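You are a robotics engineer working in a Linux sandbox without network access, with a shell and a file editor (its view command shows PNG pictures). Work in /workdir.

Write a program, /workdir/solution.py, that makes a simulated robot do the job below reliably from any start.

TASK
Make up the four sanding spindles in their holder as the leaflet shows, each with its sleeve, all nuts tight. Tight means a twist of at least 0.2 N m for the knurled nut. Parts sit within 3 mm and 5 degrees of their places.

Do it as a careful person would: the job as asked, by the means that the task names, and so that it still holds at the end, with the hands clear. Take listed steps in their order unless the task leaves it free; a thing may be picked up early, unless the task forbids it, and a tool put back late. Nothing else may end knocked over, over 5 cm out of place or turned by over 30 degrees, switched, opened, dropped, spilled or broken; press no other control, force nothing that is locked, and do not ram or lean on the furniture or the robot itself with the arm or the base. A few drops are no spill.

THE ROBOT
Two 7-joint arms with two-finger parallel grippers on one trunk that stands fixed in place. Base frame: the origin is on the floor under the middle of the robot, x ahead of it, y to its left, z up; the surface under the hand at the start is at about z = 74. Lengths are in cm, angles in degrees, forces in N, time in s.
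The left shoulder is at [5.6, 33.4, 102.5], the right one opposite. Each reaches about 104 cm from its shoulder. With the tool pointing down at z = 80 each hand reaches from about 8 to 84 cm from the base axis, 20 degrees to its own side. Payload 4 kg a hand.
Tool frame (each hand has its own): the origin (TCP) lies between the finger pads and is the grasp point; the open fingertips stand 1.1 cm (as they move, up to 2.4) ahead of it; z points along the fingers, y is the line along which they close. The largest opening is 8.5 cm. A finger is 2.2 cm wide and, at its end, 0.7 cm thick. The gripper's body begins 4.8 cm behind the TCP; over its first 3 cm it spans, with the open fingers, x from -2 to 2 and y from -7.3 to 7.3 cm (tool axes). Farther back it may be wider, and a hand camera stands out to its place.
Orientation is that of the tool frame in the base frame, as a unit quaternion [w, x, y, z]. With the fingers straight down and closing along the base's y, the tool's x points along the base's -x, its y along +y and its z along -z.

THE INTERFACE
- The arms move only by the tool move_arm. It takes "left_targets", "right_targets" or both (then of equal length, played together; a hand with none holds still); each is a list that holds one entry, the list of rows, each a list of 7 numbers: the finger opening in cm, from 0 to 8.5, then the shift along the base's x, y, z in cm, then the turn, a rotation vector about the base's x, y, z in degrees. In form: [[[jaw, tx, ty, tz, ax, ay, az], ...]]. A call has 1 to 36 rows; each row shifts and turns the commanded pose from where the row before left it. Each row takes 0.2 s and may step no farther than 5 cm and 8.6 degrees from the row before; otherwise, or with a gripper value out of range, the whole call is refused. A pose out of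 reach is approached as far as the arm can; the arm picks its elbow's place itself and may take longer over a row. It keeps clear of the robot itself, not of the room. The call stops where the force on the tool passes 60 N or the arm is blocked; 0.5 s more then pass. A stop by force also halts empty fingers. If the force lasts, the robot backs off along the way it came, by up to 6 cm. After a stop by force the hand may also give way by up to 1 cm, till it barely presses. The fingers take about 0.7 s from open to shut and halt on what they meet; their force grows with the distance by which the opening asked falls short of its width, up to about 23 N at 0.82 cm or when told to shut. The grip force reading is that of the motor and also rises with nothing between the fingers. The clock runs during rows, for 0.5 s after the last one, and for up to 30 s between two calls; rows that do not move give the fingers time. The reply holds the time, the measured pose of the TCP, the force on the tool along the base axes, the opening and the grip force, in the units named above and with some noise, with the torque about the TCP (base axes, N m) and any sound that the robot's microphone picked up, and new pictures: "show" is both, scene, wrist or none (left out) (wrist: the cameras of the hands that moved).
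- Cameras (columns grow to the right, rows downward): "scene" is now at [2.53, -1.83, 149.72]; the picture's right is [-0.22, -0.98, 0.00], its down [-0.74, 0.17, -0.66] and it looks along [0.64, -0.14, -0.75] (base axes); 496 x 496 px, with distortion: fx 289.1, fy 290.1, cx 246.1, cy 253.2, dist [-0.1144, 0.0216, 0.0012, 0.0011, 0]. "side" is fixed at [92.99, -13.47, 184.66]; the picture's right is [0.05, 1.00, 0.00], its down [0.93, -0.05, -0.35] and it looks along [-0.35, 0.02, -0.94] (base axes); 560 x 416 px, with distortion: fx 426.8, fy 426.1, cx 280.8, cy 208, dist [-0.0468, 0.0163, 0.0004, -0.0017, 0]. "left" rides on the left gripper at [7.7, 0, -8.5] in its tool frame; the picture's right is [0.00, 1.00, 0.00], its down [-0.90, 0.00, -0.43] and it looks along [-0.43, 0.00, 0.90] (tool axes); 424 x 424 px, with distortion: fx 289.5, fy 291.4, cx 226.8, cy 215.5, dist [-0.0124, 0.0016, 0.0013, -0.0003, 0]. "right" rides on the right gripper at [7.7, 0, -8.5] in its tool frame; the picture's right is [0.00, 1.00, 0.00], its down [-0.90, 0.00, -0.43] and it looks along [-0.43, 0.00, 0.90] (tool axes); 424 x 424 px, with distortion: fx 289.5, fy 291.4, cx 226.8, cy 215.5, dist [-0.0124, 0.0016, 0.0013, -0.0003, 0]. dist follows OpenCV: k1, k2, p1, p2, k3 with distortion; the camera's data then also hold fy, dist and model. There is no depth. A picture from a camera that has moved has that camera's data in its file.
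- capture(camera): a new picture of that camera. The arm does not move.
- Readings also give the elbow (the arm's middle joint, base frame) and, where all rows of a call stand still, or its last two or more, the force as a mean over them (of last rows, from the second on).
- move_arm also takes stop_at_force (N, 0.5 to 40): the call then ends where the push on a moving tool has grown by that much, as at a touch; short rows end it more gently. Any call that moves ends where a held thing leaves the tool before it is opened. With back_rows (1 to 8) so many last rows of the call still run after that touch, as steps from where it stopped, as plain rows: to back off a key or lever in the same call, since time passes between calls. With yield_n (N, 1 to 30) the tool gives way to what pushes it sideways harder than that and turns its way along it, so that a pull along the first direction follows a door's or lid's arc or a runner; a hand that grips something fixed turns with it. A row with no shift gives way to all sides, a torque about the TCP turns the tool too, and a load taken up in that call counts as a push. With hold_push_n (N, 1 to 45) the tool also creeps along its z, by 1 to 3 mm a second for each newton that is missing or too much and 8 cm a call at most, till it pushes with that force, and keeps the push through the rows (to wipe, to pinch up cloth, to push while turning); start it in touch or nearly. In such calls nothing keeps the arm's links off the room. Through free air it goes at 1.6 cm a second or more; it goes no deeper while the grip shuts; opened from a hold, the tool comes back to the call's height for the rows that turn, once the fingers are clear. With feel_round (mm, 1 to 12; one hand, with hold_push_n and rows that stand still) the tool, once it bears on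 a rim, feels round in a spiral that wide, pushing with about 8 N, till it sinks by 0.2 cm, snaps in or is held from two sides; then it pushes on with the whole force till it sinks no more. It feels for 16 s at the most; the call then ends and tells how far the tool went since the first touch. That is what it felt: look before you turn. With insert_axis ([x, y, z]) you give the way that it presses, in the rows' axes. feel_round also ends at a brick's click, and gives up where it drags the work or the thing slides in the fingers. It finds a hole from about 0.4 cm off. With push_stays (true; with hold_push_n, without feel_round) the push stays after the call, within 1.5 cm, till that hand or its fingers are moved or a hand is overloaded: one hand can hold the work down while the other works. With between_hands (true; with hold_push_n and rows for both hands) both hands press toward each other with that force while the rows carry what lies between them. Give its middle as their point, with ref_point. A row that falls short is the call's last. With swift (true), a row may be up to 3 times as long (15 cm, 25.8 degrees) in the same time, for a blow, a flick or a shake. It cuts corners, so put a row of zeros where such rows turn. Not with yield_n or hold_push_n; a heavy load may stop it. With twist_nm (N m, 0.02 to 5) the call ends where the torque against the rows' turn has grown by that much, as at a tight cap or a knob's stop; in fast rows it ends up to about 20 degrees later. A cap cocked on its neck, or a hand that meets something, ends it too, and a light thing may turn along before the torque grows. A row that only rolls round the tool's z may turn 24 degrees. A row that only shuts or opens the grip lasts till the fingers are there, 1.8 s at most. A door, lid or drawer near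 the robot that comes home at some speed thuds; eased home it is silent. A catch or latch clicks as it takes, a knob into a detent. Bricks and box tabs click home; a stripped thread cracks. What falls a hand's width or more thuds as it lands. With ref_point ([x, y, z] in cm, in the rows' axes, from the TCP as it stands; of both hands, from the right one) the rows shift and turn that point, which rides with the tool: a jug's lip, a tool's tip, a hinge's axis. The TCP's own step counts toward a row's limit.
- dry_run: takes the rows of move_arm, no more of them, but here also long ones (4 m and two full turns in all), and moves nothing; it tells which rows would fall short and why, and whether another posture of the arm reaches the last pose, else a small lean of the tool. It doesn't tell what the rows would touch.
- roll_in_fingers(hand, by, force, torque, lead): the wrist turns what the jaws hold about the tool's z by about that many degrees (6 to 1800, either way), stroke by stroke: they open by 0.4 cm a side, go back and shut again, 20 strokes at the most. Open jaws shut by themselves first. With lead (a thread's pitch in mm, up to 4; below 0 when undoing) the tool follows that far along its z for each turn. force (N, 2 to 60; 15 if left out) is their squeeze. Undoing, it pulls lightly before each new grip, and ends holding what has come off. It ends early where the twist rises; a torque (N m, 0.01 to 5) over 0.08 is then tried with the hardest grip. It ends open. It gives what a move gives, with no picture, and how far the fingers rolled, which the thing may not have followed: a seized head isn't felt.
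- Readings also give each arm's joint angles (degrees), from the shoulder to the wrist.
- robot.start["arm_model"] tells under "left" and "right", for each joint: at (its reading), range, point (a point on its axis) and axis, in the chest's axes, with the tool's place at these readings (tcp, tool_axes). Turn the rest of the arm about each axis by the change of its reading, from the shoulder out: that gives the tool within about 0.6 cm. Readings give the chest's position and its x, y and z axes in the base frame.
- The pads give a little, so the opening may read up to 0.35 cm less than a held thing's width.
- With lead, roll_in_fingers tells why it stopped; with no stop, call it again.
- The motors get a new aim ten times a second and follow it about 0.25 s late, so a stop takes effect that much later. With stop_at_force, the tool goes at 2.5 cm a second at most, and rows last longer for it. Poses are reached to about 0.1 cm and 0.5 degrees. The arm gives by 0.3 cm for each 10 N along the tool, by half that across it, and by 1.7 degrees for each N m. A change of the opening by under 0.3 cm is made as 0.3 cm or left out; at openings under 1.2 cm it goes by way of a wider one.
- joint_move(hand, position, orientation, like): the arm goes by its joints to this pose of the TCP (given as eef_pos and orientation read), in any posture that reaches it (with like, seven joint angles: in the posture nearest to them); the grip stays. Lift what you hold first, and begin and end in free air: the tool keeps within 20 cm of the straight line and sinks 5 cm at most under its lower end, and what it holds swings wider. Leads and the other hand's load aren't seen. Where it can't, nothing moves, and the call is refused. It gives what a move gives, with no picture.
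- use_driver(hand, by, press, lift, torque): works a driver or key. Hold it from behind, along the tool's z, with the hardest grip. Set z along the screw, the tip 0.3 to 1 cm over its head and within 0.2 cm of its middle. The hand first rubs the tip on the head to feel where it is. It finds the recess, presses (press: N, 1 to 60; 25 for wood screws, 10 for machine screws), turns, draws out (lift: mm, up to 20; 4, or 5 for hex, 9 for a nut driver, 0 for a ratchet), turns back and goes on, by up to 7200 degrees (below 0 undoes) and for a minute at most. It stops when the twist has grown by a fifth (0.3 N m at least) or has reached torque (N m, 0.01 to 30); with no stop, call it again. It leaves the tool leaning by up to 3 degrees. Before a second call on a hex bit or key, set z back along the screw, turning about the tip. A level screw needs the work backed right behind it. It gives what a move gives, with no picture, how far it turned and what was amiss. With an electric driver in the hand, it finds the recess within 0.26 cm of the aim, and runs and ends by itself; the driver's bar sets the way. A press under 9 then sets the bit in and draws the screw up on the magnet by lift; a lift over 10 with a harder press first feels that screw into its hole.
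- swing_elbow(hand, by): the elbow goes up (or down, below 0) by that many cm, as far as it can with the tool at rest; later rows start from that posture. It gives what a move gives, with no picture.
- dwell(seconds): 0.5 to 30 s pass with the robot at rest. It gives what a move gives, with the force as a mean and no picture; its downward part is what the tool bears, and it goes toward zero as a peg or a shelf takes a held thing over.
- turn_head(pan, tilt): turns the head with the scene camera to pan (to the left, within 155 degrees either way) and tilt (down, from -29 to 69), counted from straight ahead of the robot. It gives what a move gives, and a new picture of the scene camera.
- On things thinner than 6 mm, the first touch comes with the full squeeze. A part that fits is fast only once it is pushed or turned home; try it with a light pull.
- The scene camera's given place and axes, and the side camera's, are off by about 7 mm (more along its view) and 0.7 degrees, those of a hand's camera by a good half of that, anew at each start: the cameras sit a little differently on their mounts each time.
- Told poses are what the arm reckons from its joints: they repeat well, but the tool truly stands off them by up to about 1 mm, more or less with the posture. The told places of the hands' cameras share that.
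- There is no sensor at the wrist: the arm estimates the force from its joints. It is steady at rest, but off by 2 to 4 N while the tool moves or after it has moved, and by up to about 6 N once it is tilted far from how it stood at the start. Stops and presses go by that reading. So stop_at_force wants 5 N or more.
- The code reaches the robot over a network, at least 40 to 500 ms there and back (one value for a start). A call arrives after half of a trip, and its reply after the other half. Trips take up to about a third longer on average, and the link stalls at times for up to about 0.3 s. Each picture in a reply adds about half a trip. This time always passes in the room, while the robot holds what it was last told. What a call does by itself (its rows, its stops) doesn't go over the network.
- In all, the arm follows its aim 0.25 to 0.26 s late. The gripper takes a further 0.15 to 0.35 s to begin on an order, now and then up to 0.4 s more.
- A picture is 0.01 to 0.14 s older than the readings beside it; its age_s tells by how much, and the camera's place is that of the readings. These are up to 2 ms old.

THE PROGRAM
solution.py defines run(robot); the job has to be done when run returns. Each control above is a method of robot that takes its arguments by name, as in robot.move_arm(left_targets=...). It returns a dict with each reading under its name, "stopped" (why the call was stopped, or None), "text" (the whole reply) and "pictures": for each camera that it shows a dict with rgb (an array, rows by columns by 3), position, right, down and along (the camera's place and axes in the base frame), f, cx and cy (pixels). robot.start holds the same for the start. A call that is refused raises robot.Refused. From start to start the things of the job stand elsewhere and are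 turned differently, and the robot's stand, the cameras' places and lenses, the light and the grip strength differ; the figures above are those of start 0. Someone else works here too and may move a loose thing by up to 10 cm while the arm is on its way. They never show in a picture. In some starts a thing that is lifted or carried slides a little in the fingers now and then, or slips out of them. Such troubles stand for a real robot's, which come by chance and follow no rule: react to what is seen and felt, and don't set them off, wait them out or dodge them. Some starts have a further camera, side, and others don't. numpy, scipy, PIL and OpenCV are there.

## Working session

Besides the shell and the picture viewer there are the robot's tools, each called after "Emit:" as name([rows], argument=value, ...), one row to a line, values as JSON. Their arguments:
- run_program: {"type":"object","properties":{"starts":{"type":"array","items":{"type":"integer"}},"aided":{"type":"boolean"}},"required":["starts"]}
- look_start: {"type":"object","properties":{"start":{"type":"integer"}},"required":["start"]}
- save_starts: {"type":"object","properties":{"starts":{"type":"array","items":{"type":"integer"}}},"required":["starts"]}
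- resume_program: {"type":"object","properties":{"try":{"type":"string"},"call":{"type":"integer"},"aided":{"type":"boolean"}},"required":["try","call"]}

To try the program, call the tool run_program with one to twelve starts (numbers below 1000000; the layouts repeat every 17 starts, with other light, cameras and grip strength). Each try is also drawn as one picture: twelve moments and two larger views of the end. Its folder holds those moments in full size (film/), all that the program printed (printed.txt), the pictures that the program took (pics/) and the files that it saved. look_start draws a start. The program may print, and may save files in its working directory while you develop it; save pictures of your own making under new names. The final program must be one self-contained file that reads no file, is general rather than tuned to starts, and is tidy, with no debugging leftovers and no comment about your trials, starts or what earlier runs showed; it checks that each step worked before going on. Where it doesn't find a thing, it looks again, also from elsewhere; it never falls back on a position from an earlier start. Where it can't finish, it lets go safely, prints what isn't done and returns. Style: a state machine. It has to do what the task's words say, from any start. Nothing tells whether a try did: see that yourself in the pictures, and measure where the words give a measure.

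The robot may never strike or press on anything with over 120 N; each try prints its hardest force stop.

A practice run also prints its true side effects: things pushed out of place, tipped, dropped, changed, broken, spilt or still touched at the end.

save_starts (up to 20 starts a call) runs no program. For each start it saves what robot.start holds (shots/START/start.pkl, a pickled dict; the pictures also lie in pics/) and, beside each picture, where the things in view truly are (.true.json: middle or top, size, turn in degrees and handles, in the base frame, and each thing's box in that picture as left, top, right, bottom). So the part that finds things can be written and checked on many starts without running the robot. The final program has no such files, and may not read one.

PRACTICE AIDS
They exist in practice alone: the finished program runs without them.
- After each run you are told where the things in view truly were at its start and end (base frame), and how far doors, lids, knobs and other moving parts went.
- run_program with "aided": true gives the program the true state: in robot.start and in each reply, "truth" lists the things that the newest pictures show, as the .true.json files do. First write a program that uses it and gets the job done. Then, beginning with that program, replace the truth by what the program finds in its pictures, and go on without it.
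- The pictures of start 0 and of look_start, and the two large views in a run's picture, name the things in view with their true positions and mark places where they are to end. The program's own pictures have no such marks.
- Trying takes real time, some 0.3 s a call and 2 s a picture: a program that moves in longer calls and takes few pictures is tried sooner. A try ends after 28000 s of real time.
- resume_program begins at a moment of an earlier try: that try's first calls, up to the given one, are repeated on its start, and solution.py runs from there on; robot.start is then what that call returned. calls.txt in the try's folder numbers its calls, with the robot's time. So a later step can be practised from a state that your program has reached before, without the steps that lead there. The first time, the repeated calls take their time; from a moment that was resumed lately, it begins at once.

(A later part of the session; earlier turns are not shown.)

```bash
cd /workdir; cat src/p0_model.py src/p1_view.py
```

```text
"""Make up the four sanding spindles: drums, sleeves, washers, then the nuts.

Lengths are in cm and angles in degrees, in the robot's base frame unless said otherwise.
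"""
import contextlib
import functools
import itertools
import math
from dataclasses import dataclass, field, replace
from enum import Enum, auto

import cv2
import numpy as np
from scipy.ndimage import gaussian_filter1d, map_coordinates, maximum_filter
from scipy.optimize import least_squares
from scipy.spatial.transform import Rotation

UP = np.array([0.0, 0.0, 1.0])


def turn(axis, degrees):
    return Rotation.from_euler(axis, degrees, degrees=True).as_matrix()


def heading(degrees):
    return np.array([math.cos(math.radians(degrees)), math.sin(math.radians(degrees)), 0.0])


def bearing(vector):
    return math.degrees(math.atan2(vector[1], vector[0]))


def apart(a, b):
    """Level distance between points."""
    return np.linalg.norm(np.asarray(a)[..., :2] - np.asarray(b)[..., :2], axis=-1)


def corners(xs, ys, zs):
    return np.array([[x, y, z] for x in xs for y in ys for z in zs], float)


@dataclass
class Frame:
    """A place on the table and a direction: `origin` lies on the table top, x points along `yaw`."""
    origin: np.ndarray
    yaw: float

    def to_base(self, points):
        return self.origin + np.asarray(points, float) @ turn("z", self.yaw).T

    def from_base(self, points):
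        return (np.asarray(points, float) - self.origin) @ turn("z", self.yaw)


# ---------------------------------------------------------------- the things of the job

@dataclass(frozen=True)
class Kind:
    family: str
    size: str
    radius: float
    height: float

    def __str__(self):
        return f"{self.size} {self.family}".strip()

    @property
    def profile(self):
        """(radius, height) of the circles whose hull is the outer shape; of a nut, that of its blue knurl."""
        r, h = self.radius, self.height
        if self.family == "drum":
            return (r - 0.15, 0.0), (r, 0.15), (r, h - 0.15), (r - 0.15, h)
        return (r, COLLAR if self.family == "nut" else 0.0), (r, h)


SIZES = ("thin", "small", "medium", "large")
DRUMS = [Kind("drum", s, r, 5.0) for s, r in zip(SIZES[1:], (1.25, 1.9, 2.5))]
SLEEVES = [Kind("sleeve", s, r, 5.0) for s, r in zip(SIZES, (0.81, 1.45, 2.1, 2.7))]
WASHERS = [Kind("washer", s, r, 0.3) for s, r in zip(SIZES[1:], (1.2, 1.85, 2.45))]
NUT = Kind("nut", "", 1.35, 1.5)
COLLAR = 0.5            # height of the brass collar under a nut's knurl
FAMILIES = {"drum": DRUMS, "sleeve": SLEEVES, "washer": WASHERS, "nut": [NUT]}

# The holder, along its length from the thin spindle; heights are above the table.
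SPINDLE_AT = np.array([0.0, 7.0, 15.0, 23.78])
FLANGE_RADII = np.array([1.0, 1.65, 2.3, 2.9])
HOLDER_ENDS, HOLDER_HALF_WIDTH = (-3.7, 28.3), 4.25
HOLDER_TOP, FLANGE_TOP, DRUM_TOP, SPINDLE_TIP = 2.8, 3.2, 8.2, 9.6
THREAD_RUN = 0.82       # from where a nut meets the thread to its seat
LEAFLET_HALF_WIDTH, LEAFLET_HEIGHT, LEAFLET_DEPTH, LEAFLET_LEAN = 21.0, 26.5, 20.0, 26.0

# The washers' stand: a board with pegs for the small, the medium and the large washer, and a spare one.
BOARD, PEG = Kind("board", "", 2.5, 23.0), Kind("peg", "", 0.75, 2.8)
PEG_AT = (-2.2, 3.6, -8.5, 9.4)
STAND_BOARD, STAND_SEAT = 1.0, 2.2


@dataclass(eq=False)
class Solid:
    """A round thing of some kind: the middle of its foot, and its axis from foot to top."""
    kind: Kind
    foot: np.ndarray
    axis: np.ndarray = field(default_factory=UP.copy)
    propped: bool = False       # it leans on something or lies on top of it
    grown: float = 0.0          # by how much its radius appears larger than the kind's
    support: float = 0.0        # share of its visible outline that a picture confirmed
    visible: float = 0.0        # share of its outline that was visible

    @property
    def middle(self):
        return self.foot + self.axis * self.kind.height / 2

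    @property
    def tilt(self):
        return math.degrees(math.acos(np.clip(self.axis[2], -1, 1)))

    @property
    def lying(self):
        return 45 < self.tilt < 135

    @property
    def upright(self):
        return self.tilt <= 45

    @property
    def slope(self):
        """The sine of its tilt."""
        return math.hypot(*self.axis[:2])

    @property
    def flat(self):
        return not 0.001 < self.slope < 0.999

    @property
    def half_height(self):
        """How high its middle is over its lowest point."""
        return self.kind.radius * self.slope + self.kind.height / 2 * abs(self.axis[2])

    @property
    def bottom(self):
        return self.middle - self.half_height * UP

    def width(self, line):
        """How wide it is between jaws that close along this line."""
        return self.kind.height if abs(self.axis @ line) > 0.7 else 2 * self.kind.radius

    def moved(self, origin, axes):
        return replace(self, foot=origin + axes @ self.foot, axis=axes @ self.axis)

    def gap(self, points):
        """How far the points are from it, or from the column under it if it stands."""
        arm = points - self.middle
        radius, half = self.kind.radius, self.kind.height / 2
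        if self.slope < 0.1:
            return np.maximum(np.hypot(arm[:, 0], arm[:, 1]) - radius, arm[:, 2] - half)
        return np.maximum(np.linalg.norm(np.cross(arm, self.axis), axis=1) - radius, np.abs(arm @ self.axis) - half)

    def points(self, margin=0.0, count=48):
        u = np.cross(self.axis, [0.6, 0.64, 0.48])
        u /= np.linalg.norm(u)
        angle = np.arange(count)[:, None] * 2 * np.pi / count
        ring = np.cos(angle) * u + np.sin(angle) * np.cross(self.axis, u)
        return np.concatenate([self.foot + h * self.axis + (r + self.grown + margin) * ring
                               for r, h in self.kind.profile])


class Stand(Solid):
    """The board of the washers' stand, whose axis runs along its length."""

    @property
    def frame(self):
        return Frame(self.middle - STAND_BOARD / 2 * UP, bearing(self.axis))

    @property
    def pegs(self):
        return [Solid(PEG, self.frame.to_base([at, 0, 0])) for at in PEG_AT]

    def gap(self, points):
        along, across, height = self.frame.from_base(points).T
        return np.max([np.abs(along) - BOARD.height / 2, np.abs(across) - BOARD.radius, height - STAND_BOARD], axis=0)

    def points(self):
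        return self.frame.to_base(corners((-0.5, 0.5), (-1, 1), (0, 1)) * [BOARD.height, BOARD.radius, STAND_BOARD])


def centred(kind, middle, axis, **more):
    return Solid(kind, middle - axis * kind.height / 2, axis, **more)


def resting(kind, spot, axis):
    """A part at rest on a spot: upright, lying or upside down, as the axis suggests. Only a nut has a top."""
    if abs(axis[2]) < 0.7 and kind.family != "washer":
        return centred(kind, spot + kind.radius * UP, heading(bearing(axis)))
    return Solid(kind, spot + kind.height * UP, -UP) if kind is NUT and axis[2] < 0 else Solid(kind, spot)


# ---------------------------------------------------------------- the hand

OPEN = 8.5
CAMERA_AT = np.array([7.7, 0.0, -8.5])
CAMERA_AXES = turn("xyz", [-25.5, 0, 90])
UPPER_ARM, FOREARM, WRIST_BEHIND = 42.05, 31.45, 30.95
PAD_HALF_WIDTH, PAD_THICKNESS, PAD_LENGTH = 1.1, 0.75, 3.75


def fingertip(opening):
    """How far the fingertips stand ahead of the TCP: the fingers swing on 5.72 cm links."""
    return math.sqrt(5.72 ** 2 - (opening / 2 - 0.57) ** 2) - 3.28


def attitude(yaw, lean):
    """Tool axes: pointing down, leaning towards the camera's side, then turned about the vertical."""
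    return turn("z", yaw) @ np.diag([-1.0, 1.0, -1.0]) @ turn("y", lean)


def finger_blocks(opening):
    """Convex blocks that enclose pads and linkages, in the tool frame."""
    inner, tip = opening / 2, fingertip(opening)
    blocks = []
    for side in (-1, 1):
        pad = corners((-1.1, 1.1), (inner, inner + PAD_THICKNESS), (tip - PAD_LENGTH, tip))
        back = corners((-0.8, 0.8), (inner + 0.3, inner + 1.4), (tip - 4.5, tip - 0.6))
        links = np.r_[corners((-1.3, 1.3), (inner + 0.1, inner + 1.6), (tip - 3.9,)),
                      corners((-1.5, 1.5), (inner + 0.1, inner + 3.2), (tip - 4.8,)),
                      corners((-2.0, 2.0), (min(inner, 1.5), 7.3), (-6.5,))]
        blocks += [block * [1, side, 1] for block in (pad, back, links)]
    return blocks


def pad_points(opening):
    """Points along the pads' tips, in the tool frame."""
    return corners(np.linspace(-PAD_HALF_WIDTH, PAD_HALF_WIDTH, 5), (-opening / 2, opening / 2), (fingertip(opening),))


@functools.lru_cache
def hand_points(opening):
    """Points all over the fingers, the body, the camera and the wrist, in the tool frame."""
    blocks = finger_blocks(opening) + [corners((2, 10.8), (-2.5, 2.5), (-12.5, -7.0)),
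                                       corners((-4.5, 4.5), (-4.5, 4.5), (-20, -7.8)),
                                       corners((-6, 6), (-6, 6), (-37, -20))]
    shares = np.linspace(0, 1, 5)[:, None, None, None]
    points = np.concatenate([(b[:, None] * shares + b[None] * (1 - shares)).reshape(-1, 3) for b in blocks])
    return np.unique(points.round(1), axis=0)
# ---------------------------------------------------------------- pictures

class View:
    """A picture of a hand camera.

    `mount` is that camera's shift and turn off its told place, `tones` are the table's in its earlier pictures.
    """

    def __init__(self, picture, tcp, opening, mount, tones=()):
        self.rgb = np.asarray(picture["rgb"], np.float32)
        self.tcp, self.opening, self.mount = np.array(tcp, float), opening, mount
        u, _, vt = np.linalg.svd(np.column_stack([picture[k] for k in ("right", "down", "along")]))
        self.tool = u @ vt @ CAMERA_AXES.T
        self.focus = np.array([picture["f"], picture.get("fy", picture["f"])])
        self.centre = np.array([picture["cx"], picture["cy"]])
        self.dist = np.array(picture.get("dist", np.zeros(5)), float)
        self.place()
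        self.fingers = self.cover([self.tcp + b @ self.tool.T for b in finger_blocks(opening)], 2)
        self._sort_colours(tones)

    def place(self, mount=None):
        mount = self.mount if mount is None else mount
        self.eye = self.tcp + self.tool @ (CAMERA_AT + CAMERA_AXES @ mount[:3])
        self.axes = self.tool @ CAMERA_AXES @ Rotation.from_rotvec(np.radians(mount[3:])).as_matrix()

    def project(self, points):
        local = (np.asarray(points, float) - self.eye) @ self.axes
        flat = np.clip(local[..., :2] / np.maximum(local[..., 2:], 0.05), -2.5, 2.5)
        x, y = flat[..., 0], flat[..., 1]
        k1, k2, p1, p2, k3 = self.dist
        r2 = np.minimum(x * x + y * y, 1.5)
        gain = 1 + r2 * (k1 + r2 * (k2 + r2 * k3))
        bent = np.stack([x * gain + 2 * p1 * x * y + p2 * (r2 + 2 * x * x),
                         y * gain + 2 * p2 * x * y + p1 * (r2 + 2 * y * y)], -1)
        return bent * self.focus + self.centre

    def onto(self, pixels, z):
        """Where the rays through these pixels meet the level z; rays that are too flat are cut short."""
        matrix = np.array([[self.focus[0], 0, self.centre[0]], [0, self.focus[1], self.centre[1]], [0, 0, 1]])
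        flat = cv2.undistortPoints(np.asarray(pixels, float).reshape(-1, 1, 2), matrix, self.dist)[:, 0]
        rays = np.c_[flat, np.ones(len(flat))] @ self.axes.T
        return self.eye + rays * (self.eye[2] - z) / np.maximum(-rays[:, 2:], 0.2)

    def cover(self, solids, margin=0):
        """Mask of the pixels that the hulls of these sets of points cover."""
        mask = np.zeros(self.rgb.shape[:2], np.uint8)
        for points in solids:
            cv2.fillConvexPoly(mask, cv2.convexHull(np.int32(self.project(points).round())), 1)
        return grow(mask, margin)

    def sample(self, image, pixels, outside=0.0):
        return map_coordinates(np.asarray(image, np.float32), [pixels[..., 1], pixels[..., 0]], order=1, cval=outside)

    def lay_flat(self, images, grid):
        """The images as they fall on a level grid of points."""
        pixels = self.project(grid).astype(np.float32)
        return [cv2.remap(np.asarray(image, np.float32), pixels, None, cv2.INTER_LINEAR) for image in images]

    def _sort_colours(self, earlier):
        """Sorts the pixels by their colour relative to the table top, the commonest pale dull colour."""
        logs = np.log(cv2.GaussianBlur(self.rgb, (0, 0), 0.8) + 4)
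        tones = np.dstack([logs[..., 0] - logs[..., 1], logs[..., 2] - logs[..., 1], logs.mean(2)])
        some = tones[~self.fingers][::7]
        some = some[some[:, 2] > np.median(some[:, 2]) - 0.5]
        votes, reds, blues = np.histogram2d(some[:, 0], some[:, 1], bins=40, range=[[-0.2, 0.3], [-0.4, 0.1]])
        i, j = np.unravel_index(cv2.GaussianBlur(votes, (0, 0), 1.5).argmax(), votes.shape)
        near = np.hypot(some[:, 0] - reds[i], some[:, 1] - blues[j]) < 0.06
        self.tone = np.median(some[near], axis=0)
        if len(earlier) > 2 and np.abs(self.tone - np.median(earlier, axis=0))[:2].max() > 0.05:
            self.tone = np.median(earlier, axis=0)
        red, blue, light = np.moveaxis(tones - self.tone, 2, 0)
        self.warmth = red - blue
        self.blue = self.warmth < -0.6
        self.red = (red + 0.8 * blue > 0.08) & (red > 0.07)
        self.dark = (light < -0.8) & ~self.blue
        self.brass = (blue + 1.2 * red < -0.17) & (red > 0) & ~self.dark
        plain = ~(self.blue | self.dark | self.brass | (red + 0.8 * blue > 0.2))
        self.wood = plain & (self.warmth > 0.22) & (red > 0.08)
        self.pale = plain & (blue - 0.5 * red > 0.075)
        self.paper = self.pale & (light > 0.05)
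        self.table = plain & (np.abs(red) < 0.08) & (np.abs(blue + 0.02) < 0.09)
        self.mirrored = np.zeros_like(plain)    # the table's colour where the table is known not to be

    def colour_of(self, family):
        return {"drum": self.dark & ~self.red, "sleeve": self.red, "washer": self.pale | self.mirrored,
                "nut": self.blue | self.dark & (self.warmth < -0.25)}[family]

    @functools.lru_cache(8)
    def contrast(self, family):
        """Images of which one at least rises from a part of this family to its surroundings."""
        red, green, blue = np.moveaxis(self.rgb, 2, 0)
        if family == "drum":
            return [green, 100 * self.warmth * self.dark]     # the latter tells rubber from shadow
        if family == "sleeve":
            return [2.25 * green - red - blue]
        if family == "nut":
            ratio = 60 * np.log((red + 10) / (blue + 10))     # cut off, so that a wall in shade counts like the top
            return [np.maximum(ratio - np.median(ratio[self.table]), -27)]
        if family == "board":
            return [-150 * self.warmth]
        return [3 * (red - blue), -0.4 * green] if family == "washer" else [3 * (red - blue)]


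def grow(mask, margin):
    mask = np.asarray(mask, np.uint8)
    if margin:
        mask = cv2.dilate(mask, cv2.getStructuringElement(cv2.MORPH_ELLIPSE, (2 * margin + 1,) * 2))
    return mask.astype(bool)


def level_grid(low, high, cell, z):
    xs, ys = (np.arange(a, b, cell) for a, b in zip(low, high))
    return np.stack(np.meshgrid(xs, ys, [z], indexing="ij"), -1)[:, :, 0]


def outline(view, points, count=80):
    """Spots along the outline of a convex solid, their pixels, and the outward normals there."""
    pixels = view.project(points)
    hull = cv2.convexHull(pixels.astype(np.float32), returnPoints=False)[:, 0]
    hull = np.append(hull, hull[0])
    run = np.r_[0, np.cumsum(np.linalg.norm(np.diff(pixels[hull], axis=0), axis=1))]
    stops = np.linspace(0, run[-1], count, endpoint=False)
    spots = np.column_stack([np.interp(stops, run, points[hull, k]) for k in range(3)])
    pixels = view.project(spots)
    normals = (np.roll(pixels, -1, 0) - np.roll(pixels, 1, 0))[:, ::-1] * [1, -1]
    normals /= np.linalg.norm(normals, axis=1, keepdims=True) + 1e-9
    return spots, pixels, normals * np.sign(((pixels - pixels.mean(0)) * normals).sum())


def find_edges(view, images, pixels, normals, reach):
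    """Along each normal: how far out the steepest rise of the images lies, and how steep it is."""
    steps = np.arange(-reach - 2, reach + 2.01, 0.25)
    profiles = [view.sample(image, pixels[:, None] + steps[:, None] * normals[:, None]) for image in images]
    slope = 4 * gaussian_filter1d(profiles, 3, axis=2, order=1, mode="nearest").max(0)
    peak = slope[:, 8:-8].argmax(1) + 8
    before, at, after = (slope[np.arange(len(peak)), peak + k] for k in (-2, 0, 2))
    offset = steps[peak] + 0.5 * np.clip(0.5 * (before - after) / np.minimum(before - 2 * at + after, -1e-6), -1, 1)
    return offset, np.where((peak > 8) & (peak < len(steps) - 9), at, 0.0)


def in_sight(view, pixels, hidden, border=5):
    size = np.array(view.rgb.shape[1::-1])
    return ((pixels > border) & (pixels < size - 1 - border)).all(-1) & (view.sample(hidden, pixels, 1) < 0.5)


def edge_terms(view, hidden, solid, reach, axes, hinges):
    """For spots along a solid's outline: whether they are in sight and have an edge near, how far out it lies,
    and how far they move out as the solid is shifted along the axes, tilted about the hinges or grown."""
    if solid.kind is NUT and not solid.upright:
        hidden = hidden | grow(view.brass, 1)
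    spots, pixels, normals = outline(view, solid.points())
    seen = in_sight(view, pixels, hidden)
    offset, steepness = find_edges(view, view.contrast(solid.kind.family), pixels, normals, reach)
    arm = spots - solid.middle
    radial = arm - np.outer(arm @ solid.axis, solid.axis)
    radial /= np.linalg.norm(radial, axis=1, keepdims=True) + 1e-9
    motions = [*axes.T, np.cross(hinges[0], arm), np.cross(hinges[1], arm), radial]
    jacobian = np.column_stack([((view.project(spots + 1e-3 * m) - pixels) * normals).sum(1) * 1e3 for m in motions])
    return seen, seen & (steepness > 3), offset, jacobian


def fit_solid(view, solid, hidden, slack, reach=(4, 3, 2), yaw=0.0, also=()):
    """Moves a solid until its outline lies on edges of the picture, and `also` of others (view, hidden).

    `slack` tells how far x, y, z, the tilts about x and y, and the radius may be off at the outset;
    x points along `yaw`. With x along a lying solid, the first tilt is its turn on the table.
    """
    slack = np.array(slack, float) * [1, 1, 1, math.radians(1), math.radians(1), 1]
    axes = turn("z", yaw)
    hinges = np.array([np.cross(axes[:, 1], solid.axis), axes[:, 1]])
    change, fitted = np.zeros(6), solid
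    for width in reach:
        terms = [edge_terms(*sight, fitted, width, axes, hinges) for sight in [(view, hidden), *also]]
        seen, found, offset, jacobian = map(np.array, zip(*terms))
        if found.sum(1).min() < 8:
            return replace(solid, support=0.0, visible=seen.mean(1).min())
        jacobian = jacobian * slack
        wanted, rest = offset + jacobian @ change, offset
        for spread in np.geomspace(width, 0.6, 8):
            weighted = (jacobian * (found / (1 + (rest / spread) ** 2) ** 2)[..., None]).reshape(-1, 6).T
            change = np.linalg.solve(weighted @ jacobian.reshape(-1, 6) + np.eye(6), weighted @ wanted.ravel())
            rest = wanted - jacobian @ change
        moved = change * slack
        axis = Rotation.from_rotvec(moved[3:5] @ hinges).apply(solid.axis)
        fitted = replace(solid, foot=solid.middle + axes @ moved[:3] - axis * solid.kind.height / 2, axis=axis,
                         grown=solid.grown + moved[5], visible=seen.mean(1).min(),
                         support=((found & (np.abs(rest) < 1.2)).sum(1) / seen.sum(1)).min())
    return fitted
```

```bash
cd /workdir; cat src/p2_find.py
```

```text
# ---------------------------------------------------------------- finding things in pictures

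MAP_LOW, MAP_HIGH = np.array([15.0, -100.0]), np.array([110.0, 60.0])


def match_pattern(views, masks, z, pattern, size, widest_turn):
    """Best place and turn of a level pattern at height z in the views, with its score of up to 1.

    `masks(view)` gives boolean images; `pattern(u, v)` gives as many images of weights.
    """
    cell = 0.33
    grid = level_grid(MAP_LOW, MAP_HIGH, cell, z)
    flats = np.array([view.lay_flat([~view.fingers, *(m & ~view.fingers for m in masks(view))], grid)
                      for view in views]).sum(0)
    half = int(size / cell)
    layers = [np.pad(layer / np.maximum(flats[0], 1), half) for layer in flats[1:]]
    offsets = np.mgrid[-half:half + 1, -half:half + 1] * cell

    def attempt(yaw):
        c, s, _ = heading(yaw)
        weights = pattern(c * offsets[0] + s * offsets[1], c * offsets[1] - s * offsets[0])
        score = sum(cv2.matchTemplate(layer, np.float32(w), cv2.TM_CCORR) for layer, w in zip(layers, weights))
        best = np.unravel_index(score.argmax(), score.shape)
        return score[best] / sum(w[w > 0].sum() for w in weights), yaw, best

    _, rough, _ = max(attempt(yaw) for yaw in range(-widest_turn, widest_turn, 5))
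    score, yaw, best = max(attempt(yaw) for yaw in np.arange(rough - 3, rough + 3.1, 0.5))
    return Frame(grid[best].copy(), yaw), score


def find_holder(views, table):
    """The holder's frame: the origin lies under the thin spindle, x points to the large one."""
    middle = sum(HOLDER_ENDS) / 2

    def pattern(u, v):
        u = u + middle
        gap = np.min([np.hypot(u - at, v) - r for at, r in zip(SPINDLE_AT, FLANGE_RADII)], axis=0)
        block = (u > HOLDER_ENDS[0]) & (u < HOLDER_ENDS[1]) & (np.abs(v) < HOLDER_HALF_WIDTH)
        return [(block & (gap > 0)) - 2.0 * (gap < 0), 3.0 * (gap < 0) - 1.0 * (gap > 0) * (np.abs(v) < 5)]

    frame, score = match_pattern(views, lambda view: (view.wood, view.pale), table + FLANGE_TOP, pattern, 17, 180)
    return Frame(frame.to_base([-middle, 0, -FLANGE_TOP]), frame.yaw) if score > 0.55 else None


def find_leaflet(views, table):
    """The leaflet's frame: the origin is the middle of its front edge, x points to its back."""
    def pattern(u, v):
        span = np.abs(v) < LEAFLET_HALF_WIDTH
        edge = span & (u > 0) & (u < 1.5)
        before = (u > -1.5) & (u < 0) & span
        beside = (u > -1.5) & (u < 1.0) & ~span & (np.abs(v) < LEAFLET_HALF_WIDTH + 3)
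        return [1.0 * edge + 0.1 * (span & (u > 1.5) & (u < 8)) - before - beside, 0.3 * (before | beside)]

    frame, score = match_pattern(views, lambda view: (view.paper, view.table), table, pattern, 25, 50)
    return frame if score > 0.4 else None


def blobs(view, family, hidden):
    """Contours of the patches that have the colour of this family."""
    if family == "drum":        # where shadows are as dark as rubber, they are still warmer
        masks = [view.dark & ~grow(view.red, 1), grow(~grow(~view.dark | (view.warmth > -0.15), 2), 2)]
    elif family == "sleeve":
        masks = [cv2.morphologyEx(np.uint8(view.red), cv2.MORPH_CLOSE, np.ones((3, 3))) > 0]
    elif family == "nut":
        masks = [view.blue | grow(view.brass, 2)]
    else:
        masks = [view.colour_of(family) & ~grow(view.blue, 3)]
    contours = [contour for mask in masks for contour in
                cv2.findContours(np.uint8(mask & ~hidden), cv2.RETR_EXTERNAL, cv2.CHAIN_APPROX_NONE)[0] if len(contour) > 16]
    if family == "sleeve":      # the thin far rim may show with gaps
        contours += [cv2.convexHull(contour) for contour in contours]
    return [contour[:, 0] for contour in contours]


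def inscribed(view, contour, low, high):
    """Feet and radii of the widest upright cylinders between two levels that fit inside a contour."""
    cell = 0.08
    shapes = [view.onto(contour, z)[:, :2] for z in (low, high)]
    start = shapes[0].min(0) - 2 * cell
    size = np.int32((shapes[0].max(0) - start) / cell) + 3
    if size.max() * cell > 45 or apart(start, view.eye) > 2 * (view.eye[2] - low):
        return []
    room = np.inf
    for shape in shapes:
        pad = 50
        canvas = np.zeros(size + 2 * pad, np.uint8)
        cv2.fillPoly(canvas, [np.int32(((shape - start) / cell + pad).round())[:, ::-1]], 1)
        room = np.minimum(room, cv2.distanceTransform(canvas, cv2.DIST_L2, 5)[pad:-pad, pad:-pad] * cell)
    room = cv2.GaussianBlur(room, (0, 0), 1)
    found = []
    for peak in sorted(np.argwhere((room > 0.45) & (room < 3.3) & (room == maximum_filter(room, 19))), key=lambda p: -room[tuple(p)]):
        foot = np.r_[start + peak * cell, low]
        if all(apart(foot, other) > radius for other, radius in found):
            found.append((foot, room[tuple(peak)]))
    return found


def own_colour(view, solid, hidden):
    """The share of the pixels just inside the visible outline that have this part's colour."""
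    _, pixels, normals = outline(view, solid.points())
    inside = (pixels - 1.75 * normals)[in_sight(view, pixels, hidden)]
    return view.sample(view.colour_of(solid.kind.family), inside).mean() if len(inside) else 0.0


def colour_fits(view, solid, hidden):
    """Whether the pixels just inside the outline look like this part, and those outside like the bench."""
    _, pixels, normals = outline(view, solid.points())
    seen = in_sight(view, pixels, hidden)
    outside = np.r_[(pixels + 5 * normals)[seen], (pixels + 12 * normals)[seen]]
    least = 0.3 if solid.kind is NUT and not solid.upright else 0.6     # blue blurs away next to brass
    return (seen.sum() >= 8 and own_colour(view, solid, hidden) > least
            and view.sample(view.table | view.wood, outside).mean() > 0.33)


def on_stand(view, washer, hidden):
    """Whether the stand's peg shows in the washer's bore; from afar, whether the stand shows around it."""
    if np.linalg.norm(view.eye - washer.foot) > 30:
        return view.sample(view.wood & ~hidden, view.project(washer.points(1.2))).mean() > 0.1
    bore = view.project(replace(washer, grown=0.2 - washer.kind.radius).points(count=8))
    return np.percentile(view.sample(view.warmth, bore), 75) > 0.12


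def collar_shows(view, nut):
    """The share of brass where the nut's collar should be."""
    collar = view.cover([replace(nut, kind=Kind("collar", "", 0.85, COLLAR)).points()])
    return (view.brass & collar).sum() / (collar.sum() + 1)


def find_upright(view, table, hidden):
    """The parts that stand upright in a picture, on the table or (washers) on their stand."""
    found = []
    for family, seat in (("drum", 0), ("sleeve", 0), ("nut", 0), ("washer", 0), ("washer", STAND_SEAT)):
        kinds, z = FAMILIES[family], table + seat
        collar = COLLAR if family == "nut" else 0.0
        for contour in blobs(view, family, hidden):
            for foot, radius in inscribed(view, contour, z + collar, z + kinds[0].height):
                solid = nearest_size(Solid(kinds[0], foot - collar * UP), radius)
                if abs(solid.grown) > 0.6:
                    continue
                solid = fit_solid(view, solid, hidden, (0.5, 0.5, 0, 0, 0, 0.5))
                solid = nearest_size(solid, solid.kind.radius + solid.grown)
                if (abs(solid.grown) < 0.22 and solid.support > 0.65 and solid.visible > 0.55
                        and colour_fits(view, solid, hidden)
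                        and (family != "washer" or on_stand(view, solid, hidden) == (seat > 0))
                        and (family != "nut" or collar_shows(view, resting(NUT, solid.foot, -UP)) < 0.2)):
                    found.append(solid)
    return distinct(found)


def find_stand(view, table, parts, known, hidden):
    """The stand as a picture shows it under the washers among these parts, or near its known place."""
    hidden = hidden | grow(view.pale, 2) | view.cover([part.points(0.1) for part in parts], 2)
    guesses = [known] if known else []
    seated = {PEG_AT[WASHERS.index(part.kind)]: part.foot for part in parts if part.foot[2] > table + STAND_BOARD}
    if len(seated) > 1:
        line, middle = np.polyfit(list(seated), list(seated.values()), 1)
        axis = heading(bearing(line))
        guesses.append(Stand(BOARD, middle - axis * BOARD.height / 2 + (STAND_BOARD / 2 - STAND_SEAT) * UP, axis))
    fits = [fit_solid(view, guess, hidden, (0.5, 0.5, 0, 3, 0, 0), (16, 8, 3), bearing(guess.axis)) for guess in guesses]
    fits = [fit for fit in fits if fit.support > 0.6 and fit.visible > 0.35]
    return max(fits, key=lambda fit: fit.support, default=guesses[0] if guesses else None)


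def overlap(one, other):
    return apart(one.middle, other.middle) < 0.8 * (one.kind.radius + other.kind.radius)


def distinct(parts):
    """Of parts that are readings of one and the same thing, the best supported."""
    kept = []
    for part in sorted(parts, key=lambda part: -part.support * part.visible ** 0.5 * part.kind.radius):
        if not any(overlap(part, other) for other in kept):
            kept.append(part)
    return kept


def fit_at_rest(view, part, hidden, also=()):
    """Fits a part that keeps its height, and its tilt unless it leans on something."""
    leaning = 0.1 < part.slope < 0.999
    slack = (0.3, 0.3, 0.1, 4, 4, 0.05) if leaning else (0.3, 0.3, 0, 6 * part.lying, 0, 0.1)
    return fit_solid(view, replace(part, grown=0.0), hidden, slack, yaw=bearing(part.axis), also=also)


def find_fallen(view, kind, table, hidden):
    """The parts of this kind that lie on their sides on the table, and nuts that are upside down."""
    found, size = [], math.hypot(2 * kind.radius, kind.height)
    shifts = level_grid((-0.9, -0.9), (1, 1), 0.15, 0).reshape(-1, 3)
    axes = [heading(yaw) for yaw in range(0, 180, 15)]
    if kind is NUT:
        axes += [-axis for axis in axes + [UP]]

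    def merit(part):
        """A nut's collar must show unless it points away from the camera."""
        if part.support < 0.75 or part.visible < 0.7 or abs(part.grown) > 0.13:
            return 0.0
        brass = collar_shows(view, part) if kind is NUT else 0.0
        sight = (view.eye - part.middle) / np.linalg.norm(view.eye - part.middle)
        return part.support + brass if kind is not NUT or brass > 0.08 or sight @ part.axis > 0.3 else 0.0

    for contour in blobs(view, kind.family, hidden):
        (x, y), sides, _ = cv2.minAreaRect(np.float32(view.onto(contour, table + kind.radius)[:, :2]))
        spot = np.array([x, y, table])
        if (not 0.6 * size < math.hypot(*sides) < 2 * size or apart(spot, view.eye) > 1.5 * (view.eye[2] - table)
                or any(apart(spot, other.middle) < size / 2 for other in found)):
            continue
        fits = []
        for axis in axes:
            guess = resting(kind, spot, axis)
            fits.append(fit_at_rest(view, replace(guess, foot=guess.foot + best_shift(view, [guess], hidden, shifts)), hidden))
        best = max(fits, key=merit)
        if merit(best) and colour_fits(view, best, hidden):
            found.append(best)
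    return found


def crossings(sight, other, kind, table):
    """The points at which blobs of this kind's colour and size in two pictures (view, hidden) can be one thing."""
    boxes = [[cv2.minAreaRect(contour) for contour in blobs(view, kind.family, hidden)] for view, hidden in (sight, other)]
    for (centre, sides, _), (other_centre, _, _) in itertools.product(*boxes):
        ray = np.linspace(sight[0].onto(centre, table)[0], sight[0].onto(centre, table + 12)[0], 120)
        miss = np.linalg.norm(other[0].project(ray) - other_centre, axis=1)
        point = ray[miss.argmin()]
        pixel = (point - sight[0].eye) @ sight[0].axes[:, 2] / sight[0].focus[0]
        if miss.min() * pixel < 1.0 and 0.6 < max(sides) * pixel / max(2 * kind.radius, kind.height) < 1.7:
            yield point


def find_propped(sight, other, kind, table, can_rest):
    """Parts of this kind at any height and tilt, as two pictures (view, hidden) show them.

    `can_rest(part)` tells whether a part can rest flat where it is.
    """
    view, hidden = sight
    axes = [UP] + [turn("yz", [tilt, yaw]) @ UP for tilt in (30, 60, 90) for yaw in range(0, 180 if tilt == 90 else 360, 45)]

    def fit_freely(part):
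        for reach in ((8, 6, 4), (3, 2)):
            part = fit_solid(view, part, hidden, (0.5, 0.5, 0.5, 15, 15, 0.04), reach, bearing(part.axis), [other])
        return part

    def merit(part):
        """Of two readings that the pictures bear out about as well, that of a part which rests flat is the likelier."""
        good = (part.support > 0.75 and part.visible > 0.55 and abs(part.grown) < 0.12 and part.bottom[2] > table - 0.4
                and min(own_colour(view, part, hidden), own_colour(other[0], part, other[1])) > 0.3)
        return good * (part.support + 0.12 * part.flat)

    found = []
    for point in crossings(sight, other, kind, table):
        free = max((fit_freely(centred(kind, point, axis, propped=True)) for axis in axes), key=merit)
        guesses = [replace(resting(kind, np.array([*free.middle[:2], table + level]), axis), propped=level > 0)
                   for level in (0, STAND_BOARD, STAND_SEAT, HOLDER_TOP, DRUM_TOP) for axis in (free.axis, -free.axis, UP)]
        guesses = [fit_at_rest(view, guess, hidden, [other]) for guess in guesses if abs(guess.middle[2] - free.middle[2]) < 1.2]
        best = max([*filter(can_rest, (fit_at_rest(view, guess, hidden, [other]) for guess in guesses)), free], key=merit)
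        if merit(best):
            found.append(best)
    return distinct(found)


def agree(one, other):
    """Whether two readings of a part are much the same."""
    return (one.kind == other.kind and apart(one.middle, other.middle) < 1.5 and abs(one.axis @ other.axis) > 0.96
            and abs(one.middle[2] - other.middle[2]) < 0.6)


def nearest_size(solid, radius):
    kind = min(FAMILIES[solid.kind.family], key=lambda k: abs(k.radius - radius))
    return replace(solid, kind=kind, grown=radius - kind.radius)


def flanges(holder):
    return [Solid(Kind("flange", size, radius, 0.0), holder.to_base([at, 0, FLANGE_TOP]))
            for size, radius, at in zip(SIZES, FLANGE_RADII, SPINDLE_AT)]


def best_shift(view, solids, hidden, shifts):
    """That one of the shifts which puts the solids' outlines on the strongest steps of contrast."""
    score = np.zeros(len(shifts))
    for solid in solids:
        spots, _, normals = outline(view, solid.points(), 40)
        pixels = view.project(spots + shifts[:, None])
        rise = np.max([view.sample(image, pixels + 2 * normals) - view.sample(image, pixels - 2 * normals)
                       for image in view.contrast(solid.kind.family)], axis=0)
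        score += (np.clip(rise, -10, 40) * in_sight(view, pixels, hidden)).sum(1)
    return shifts[score.argmax()]


def sight_flanges(view, holder, hidden):
    """The pixels of the middles of those flanges that show well, by spindle."""
    expected = flanges(holder)
    shift = best_shift(view, expected, hidden, level_grid((-1.6, -1.6), (1.65, 1.65), 0.1, 0).reshape(-1, 3))
    fits = [fit_solid(view, replace(f, foot=f.foot + shift), hidden, (0.3, 0.3, 0, 0, 0, 0.1), (4, 2, 2)) for f in expected]
    return {k: view.project(f.middle) for k, f in enumerate(fits) if f.visible > 0.8 and f.support > 0.6}


def calibrate(sightings, holder, height_slack):
    """Fits the holder's frame and the hand cameras' mounts to sightings (view, pixels of flanges).

    The mounts are corrected in place; each view may be a little off, as the arm's told pose is.
    """
    mounts = list({id(view.mount): view.mount for view, _ in sightings}.values())
    slack = np.r_[2, 2, height_slack, 3, np.tile([0.3, 0.3, 0.3, 0.35, 0.35, 0.35], len(mounts)),
                  np.full(3 * len(sightings), 0.04)]

    def unpack(x):
        x = x * slack
        split = 4 + 6 * len(mounts)
        return Frame(holder.origin + x[:3], holder.yaw + x[3]), x[4:split].reshape(-1, 6), x[split:].reshape(-1, 3)

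    def misfit(x):
        frame, errors, shifts = unpack(x)
        middles = np.array([f.middle for f in flanges(frame)])
        off = []
        for (view, seen), shift in zip(sightings, shifts):
            view.place(next(e for e, mount in zip(errors, mounts) if mount is view.mount))
            off.append((view.project(middles[list(seen)] + shift) - list(seen.values())).ravel() / 0.25)
        off = np.concatenate(off)
        return np.r_[off / (1 + (off / 2) ** 2) ** 0.25, x]

    frame, errors, _ = unpack(least_squares(misfit, np.zeros(len(slack))).x)
    for mount, error in zip(mounts, errors):
        mount[:] = error
    for view, _ in sightings:
        view.place()
    return frame


def track(view, part, hidden):
    """The part where a picture shows it close to its known place, else None."""
    fitted = fit_at_rest(view, part, hidden)
    good = fitted.support > 0.75 and fitted.visible > 0.55 and abs(fitted.grown) < 0.16
    return fitted if good and own_colour(view, fitted, hidden) > 0.25 else None


def has_gone(view, part, hidden):
    """Whether a picture shows the part's place without it."""
    seen = in_sight(view, outline(view, part.points())[1], hidden)
    return seen.mean() > 0.6 and own_colour(view, replace(part, grown=-0.15), hidden) < 0.2


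def find_on_spindle(view, seat, rise, hidden):
    """The part, if it shows on its seat or up to `rise` above it."""
    shift = best_shift(view, [seat], hidden, np.arange(0, rise, 0.1)[:, None] * UP)
    for foot, play, tilt in ((seat.foot, 0.06, 0), (seat.foot + shift, 0.2, 8)):
        part = fit_solid(view, replace(seat, foot=foot), hidden, (play, play, 0.3, tilt, tilt, 0.05))
        if part.support > 0.6 and own_colour(view, part, hidden) > 0.5:
            return part
    return None
```

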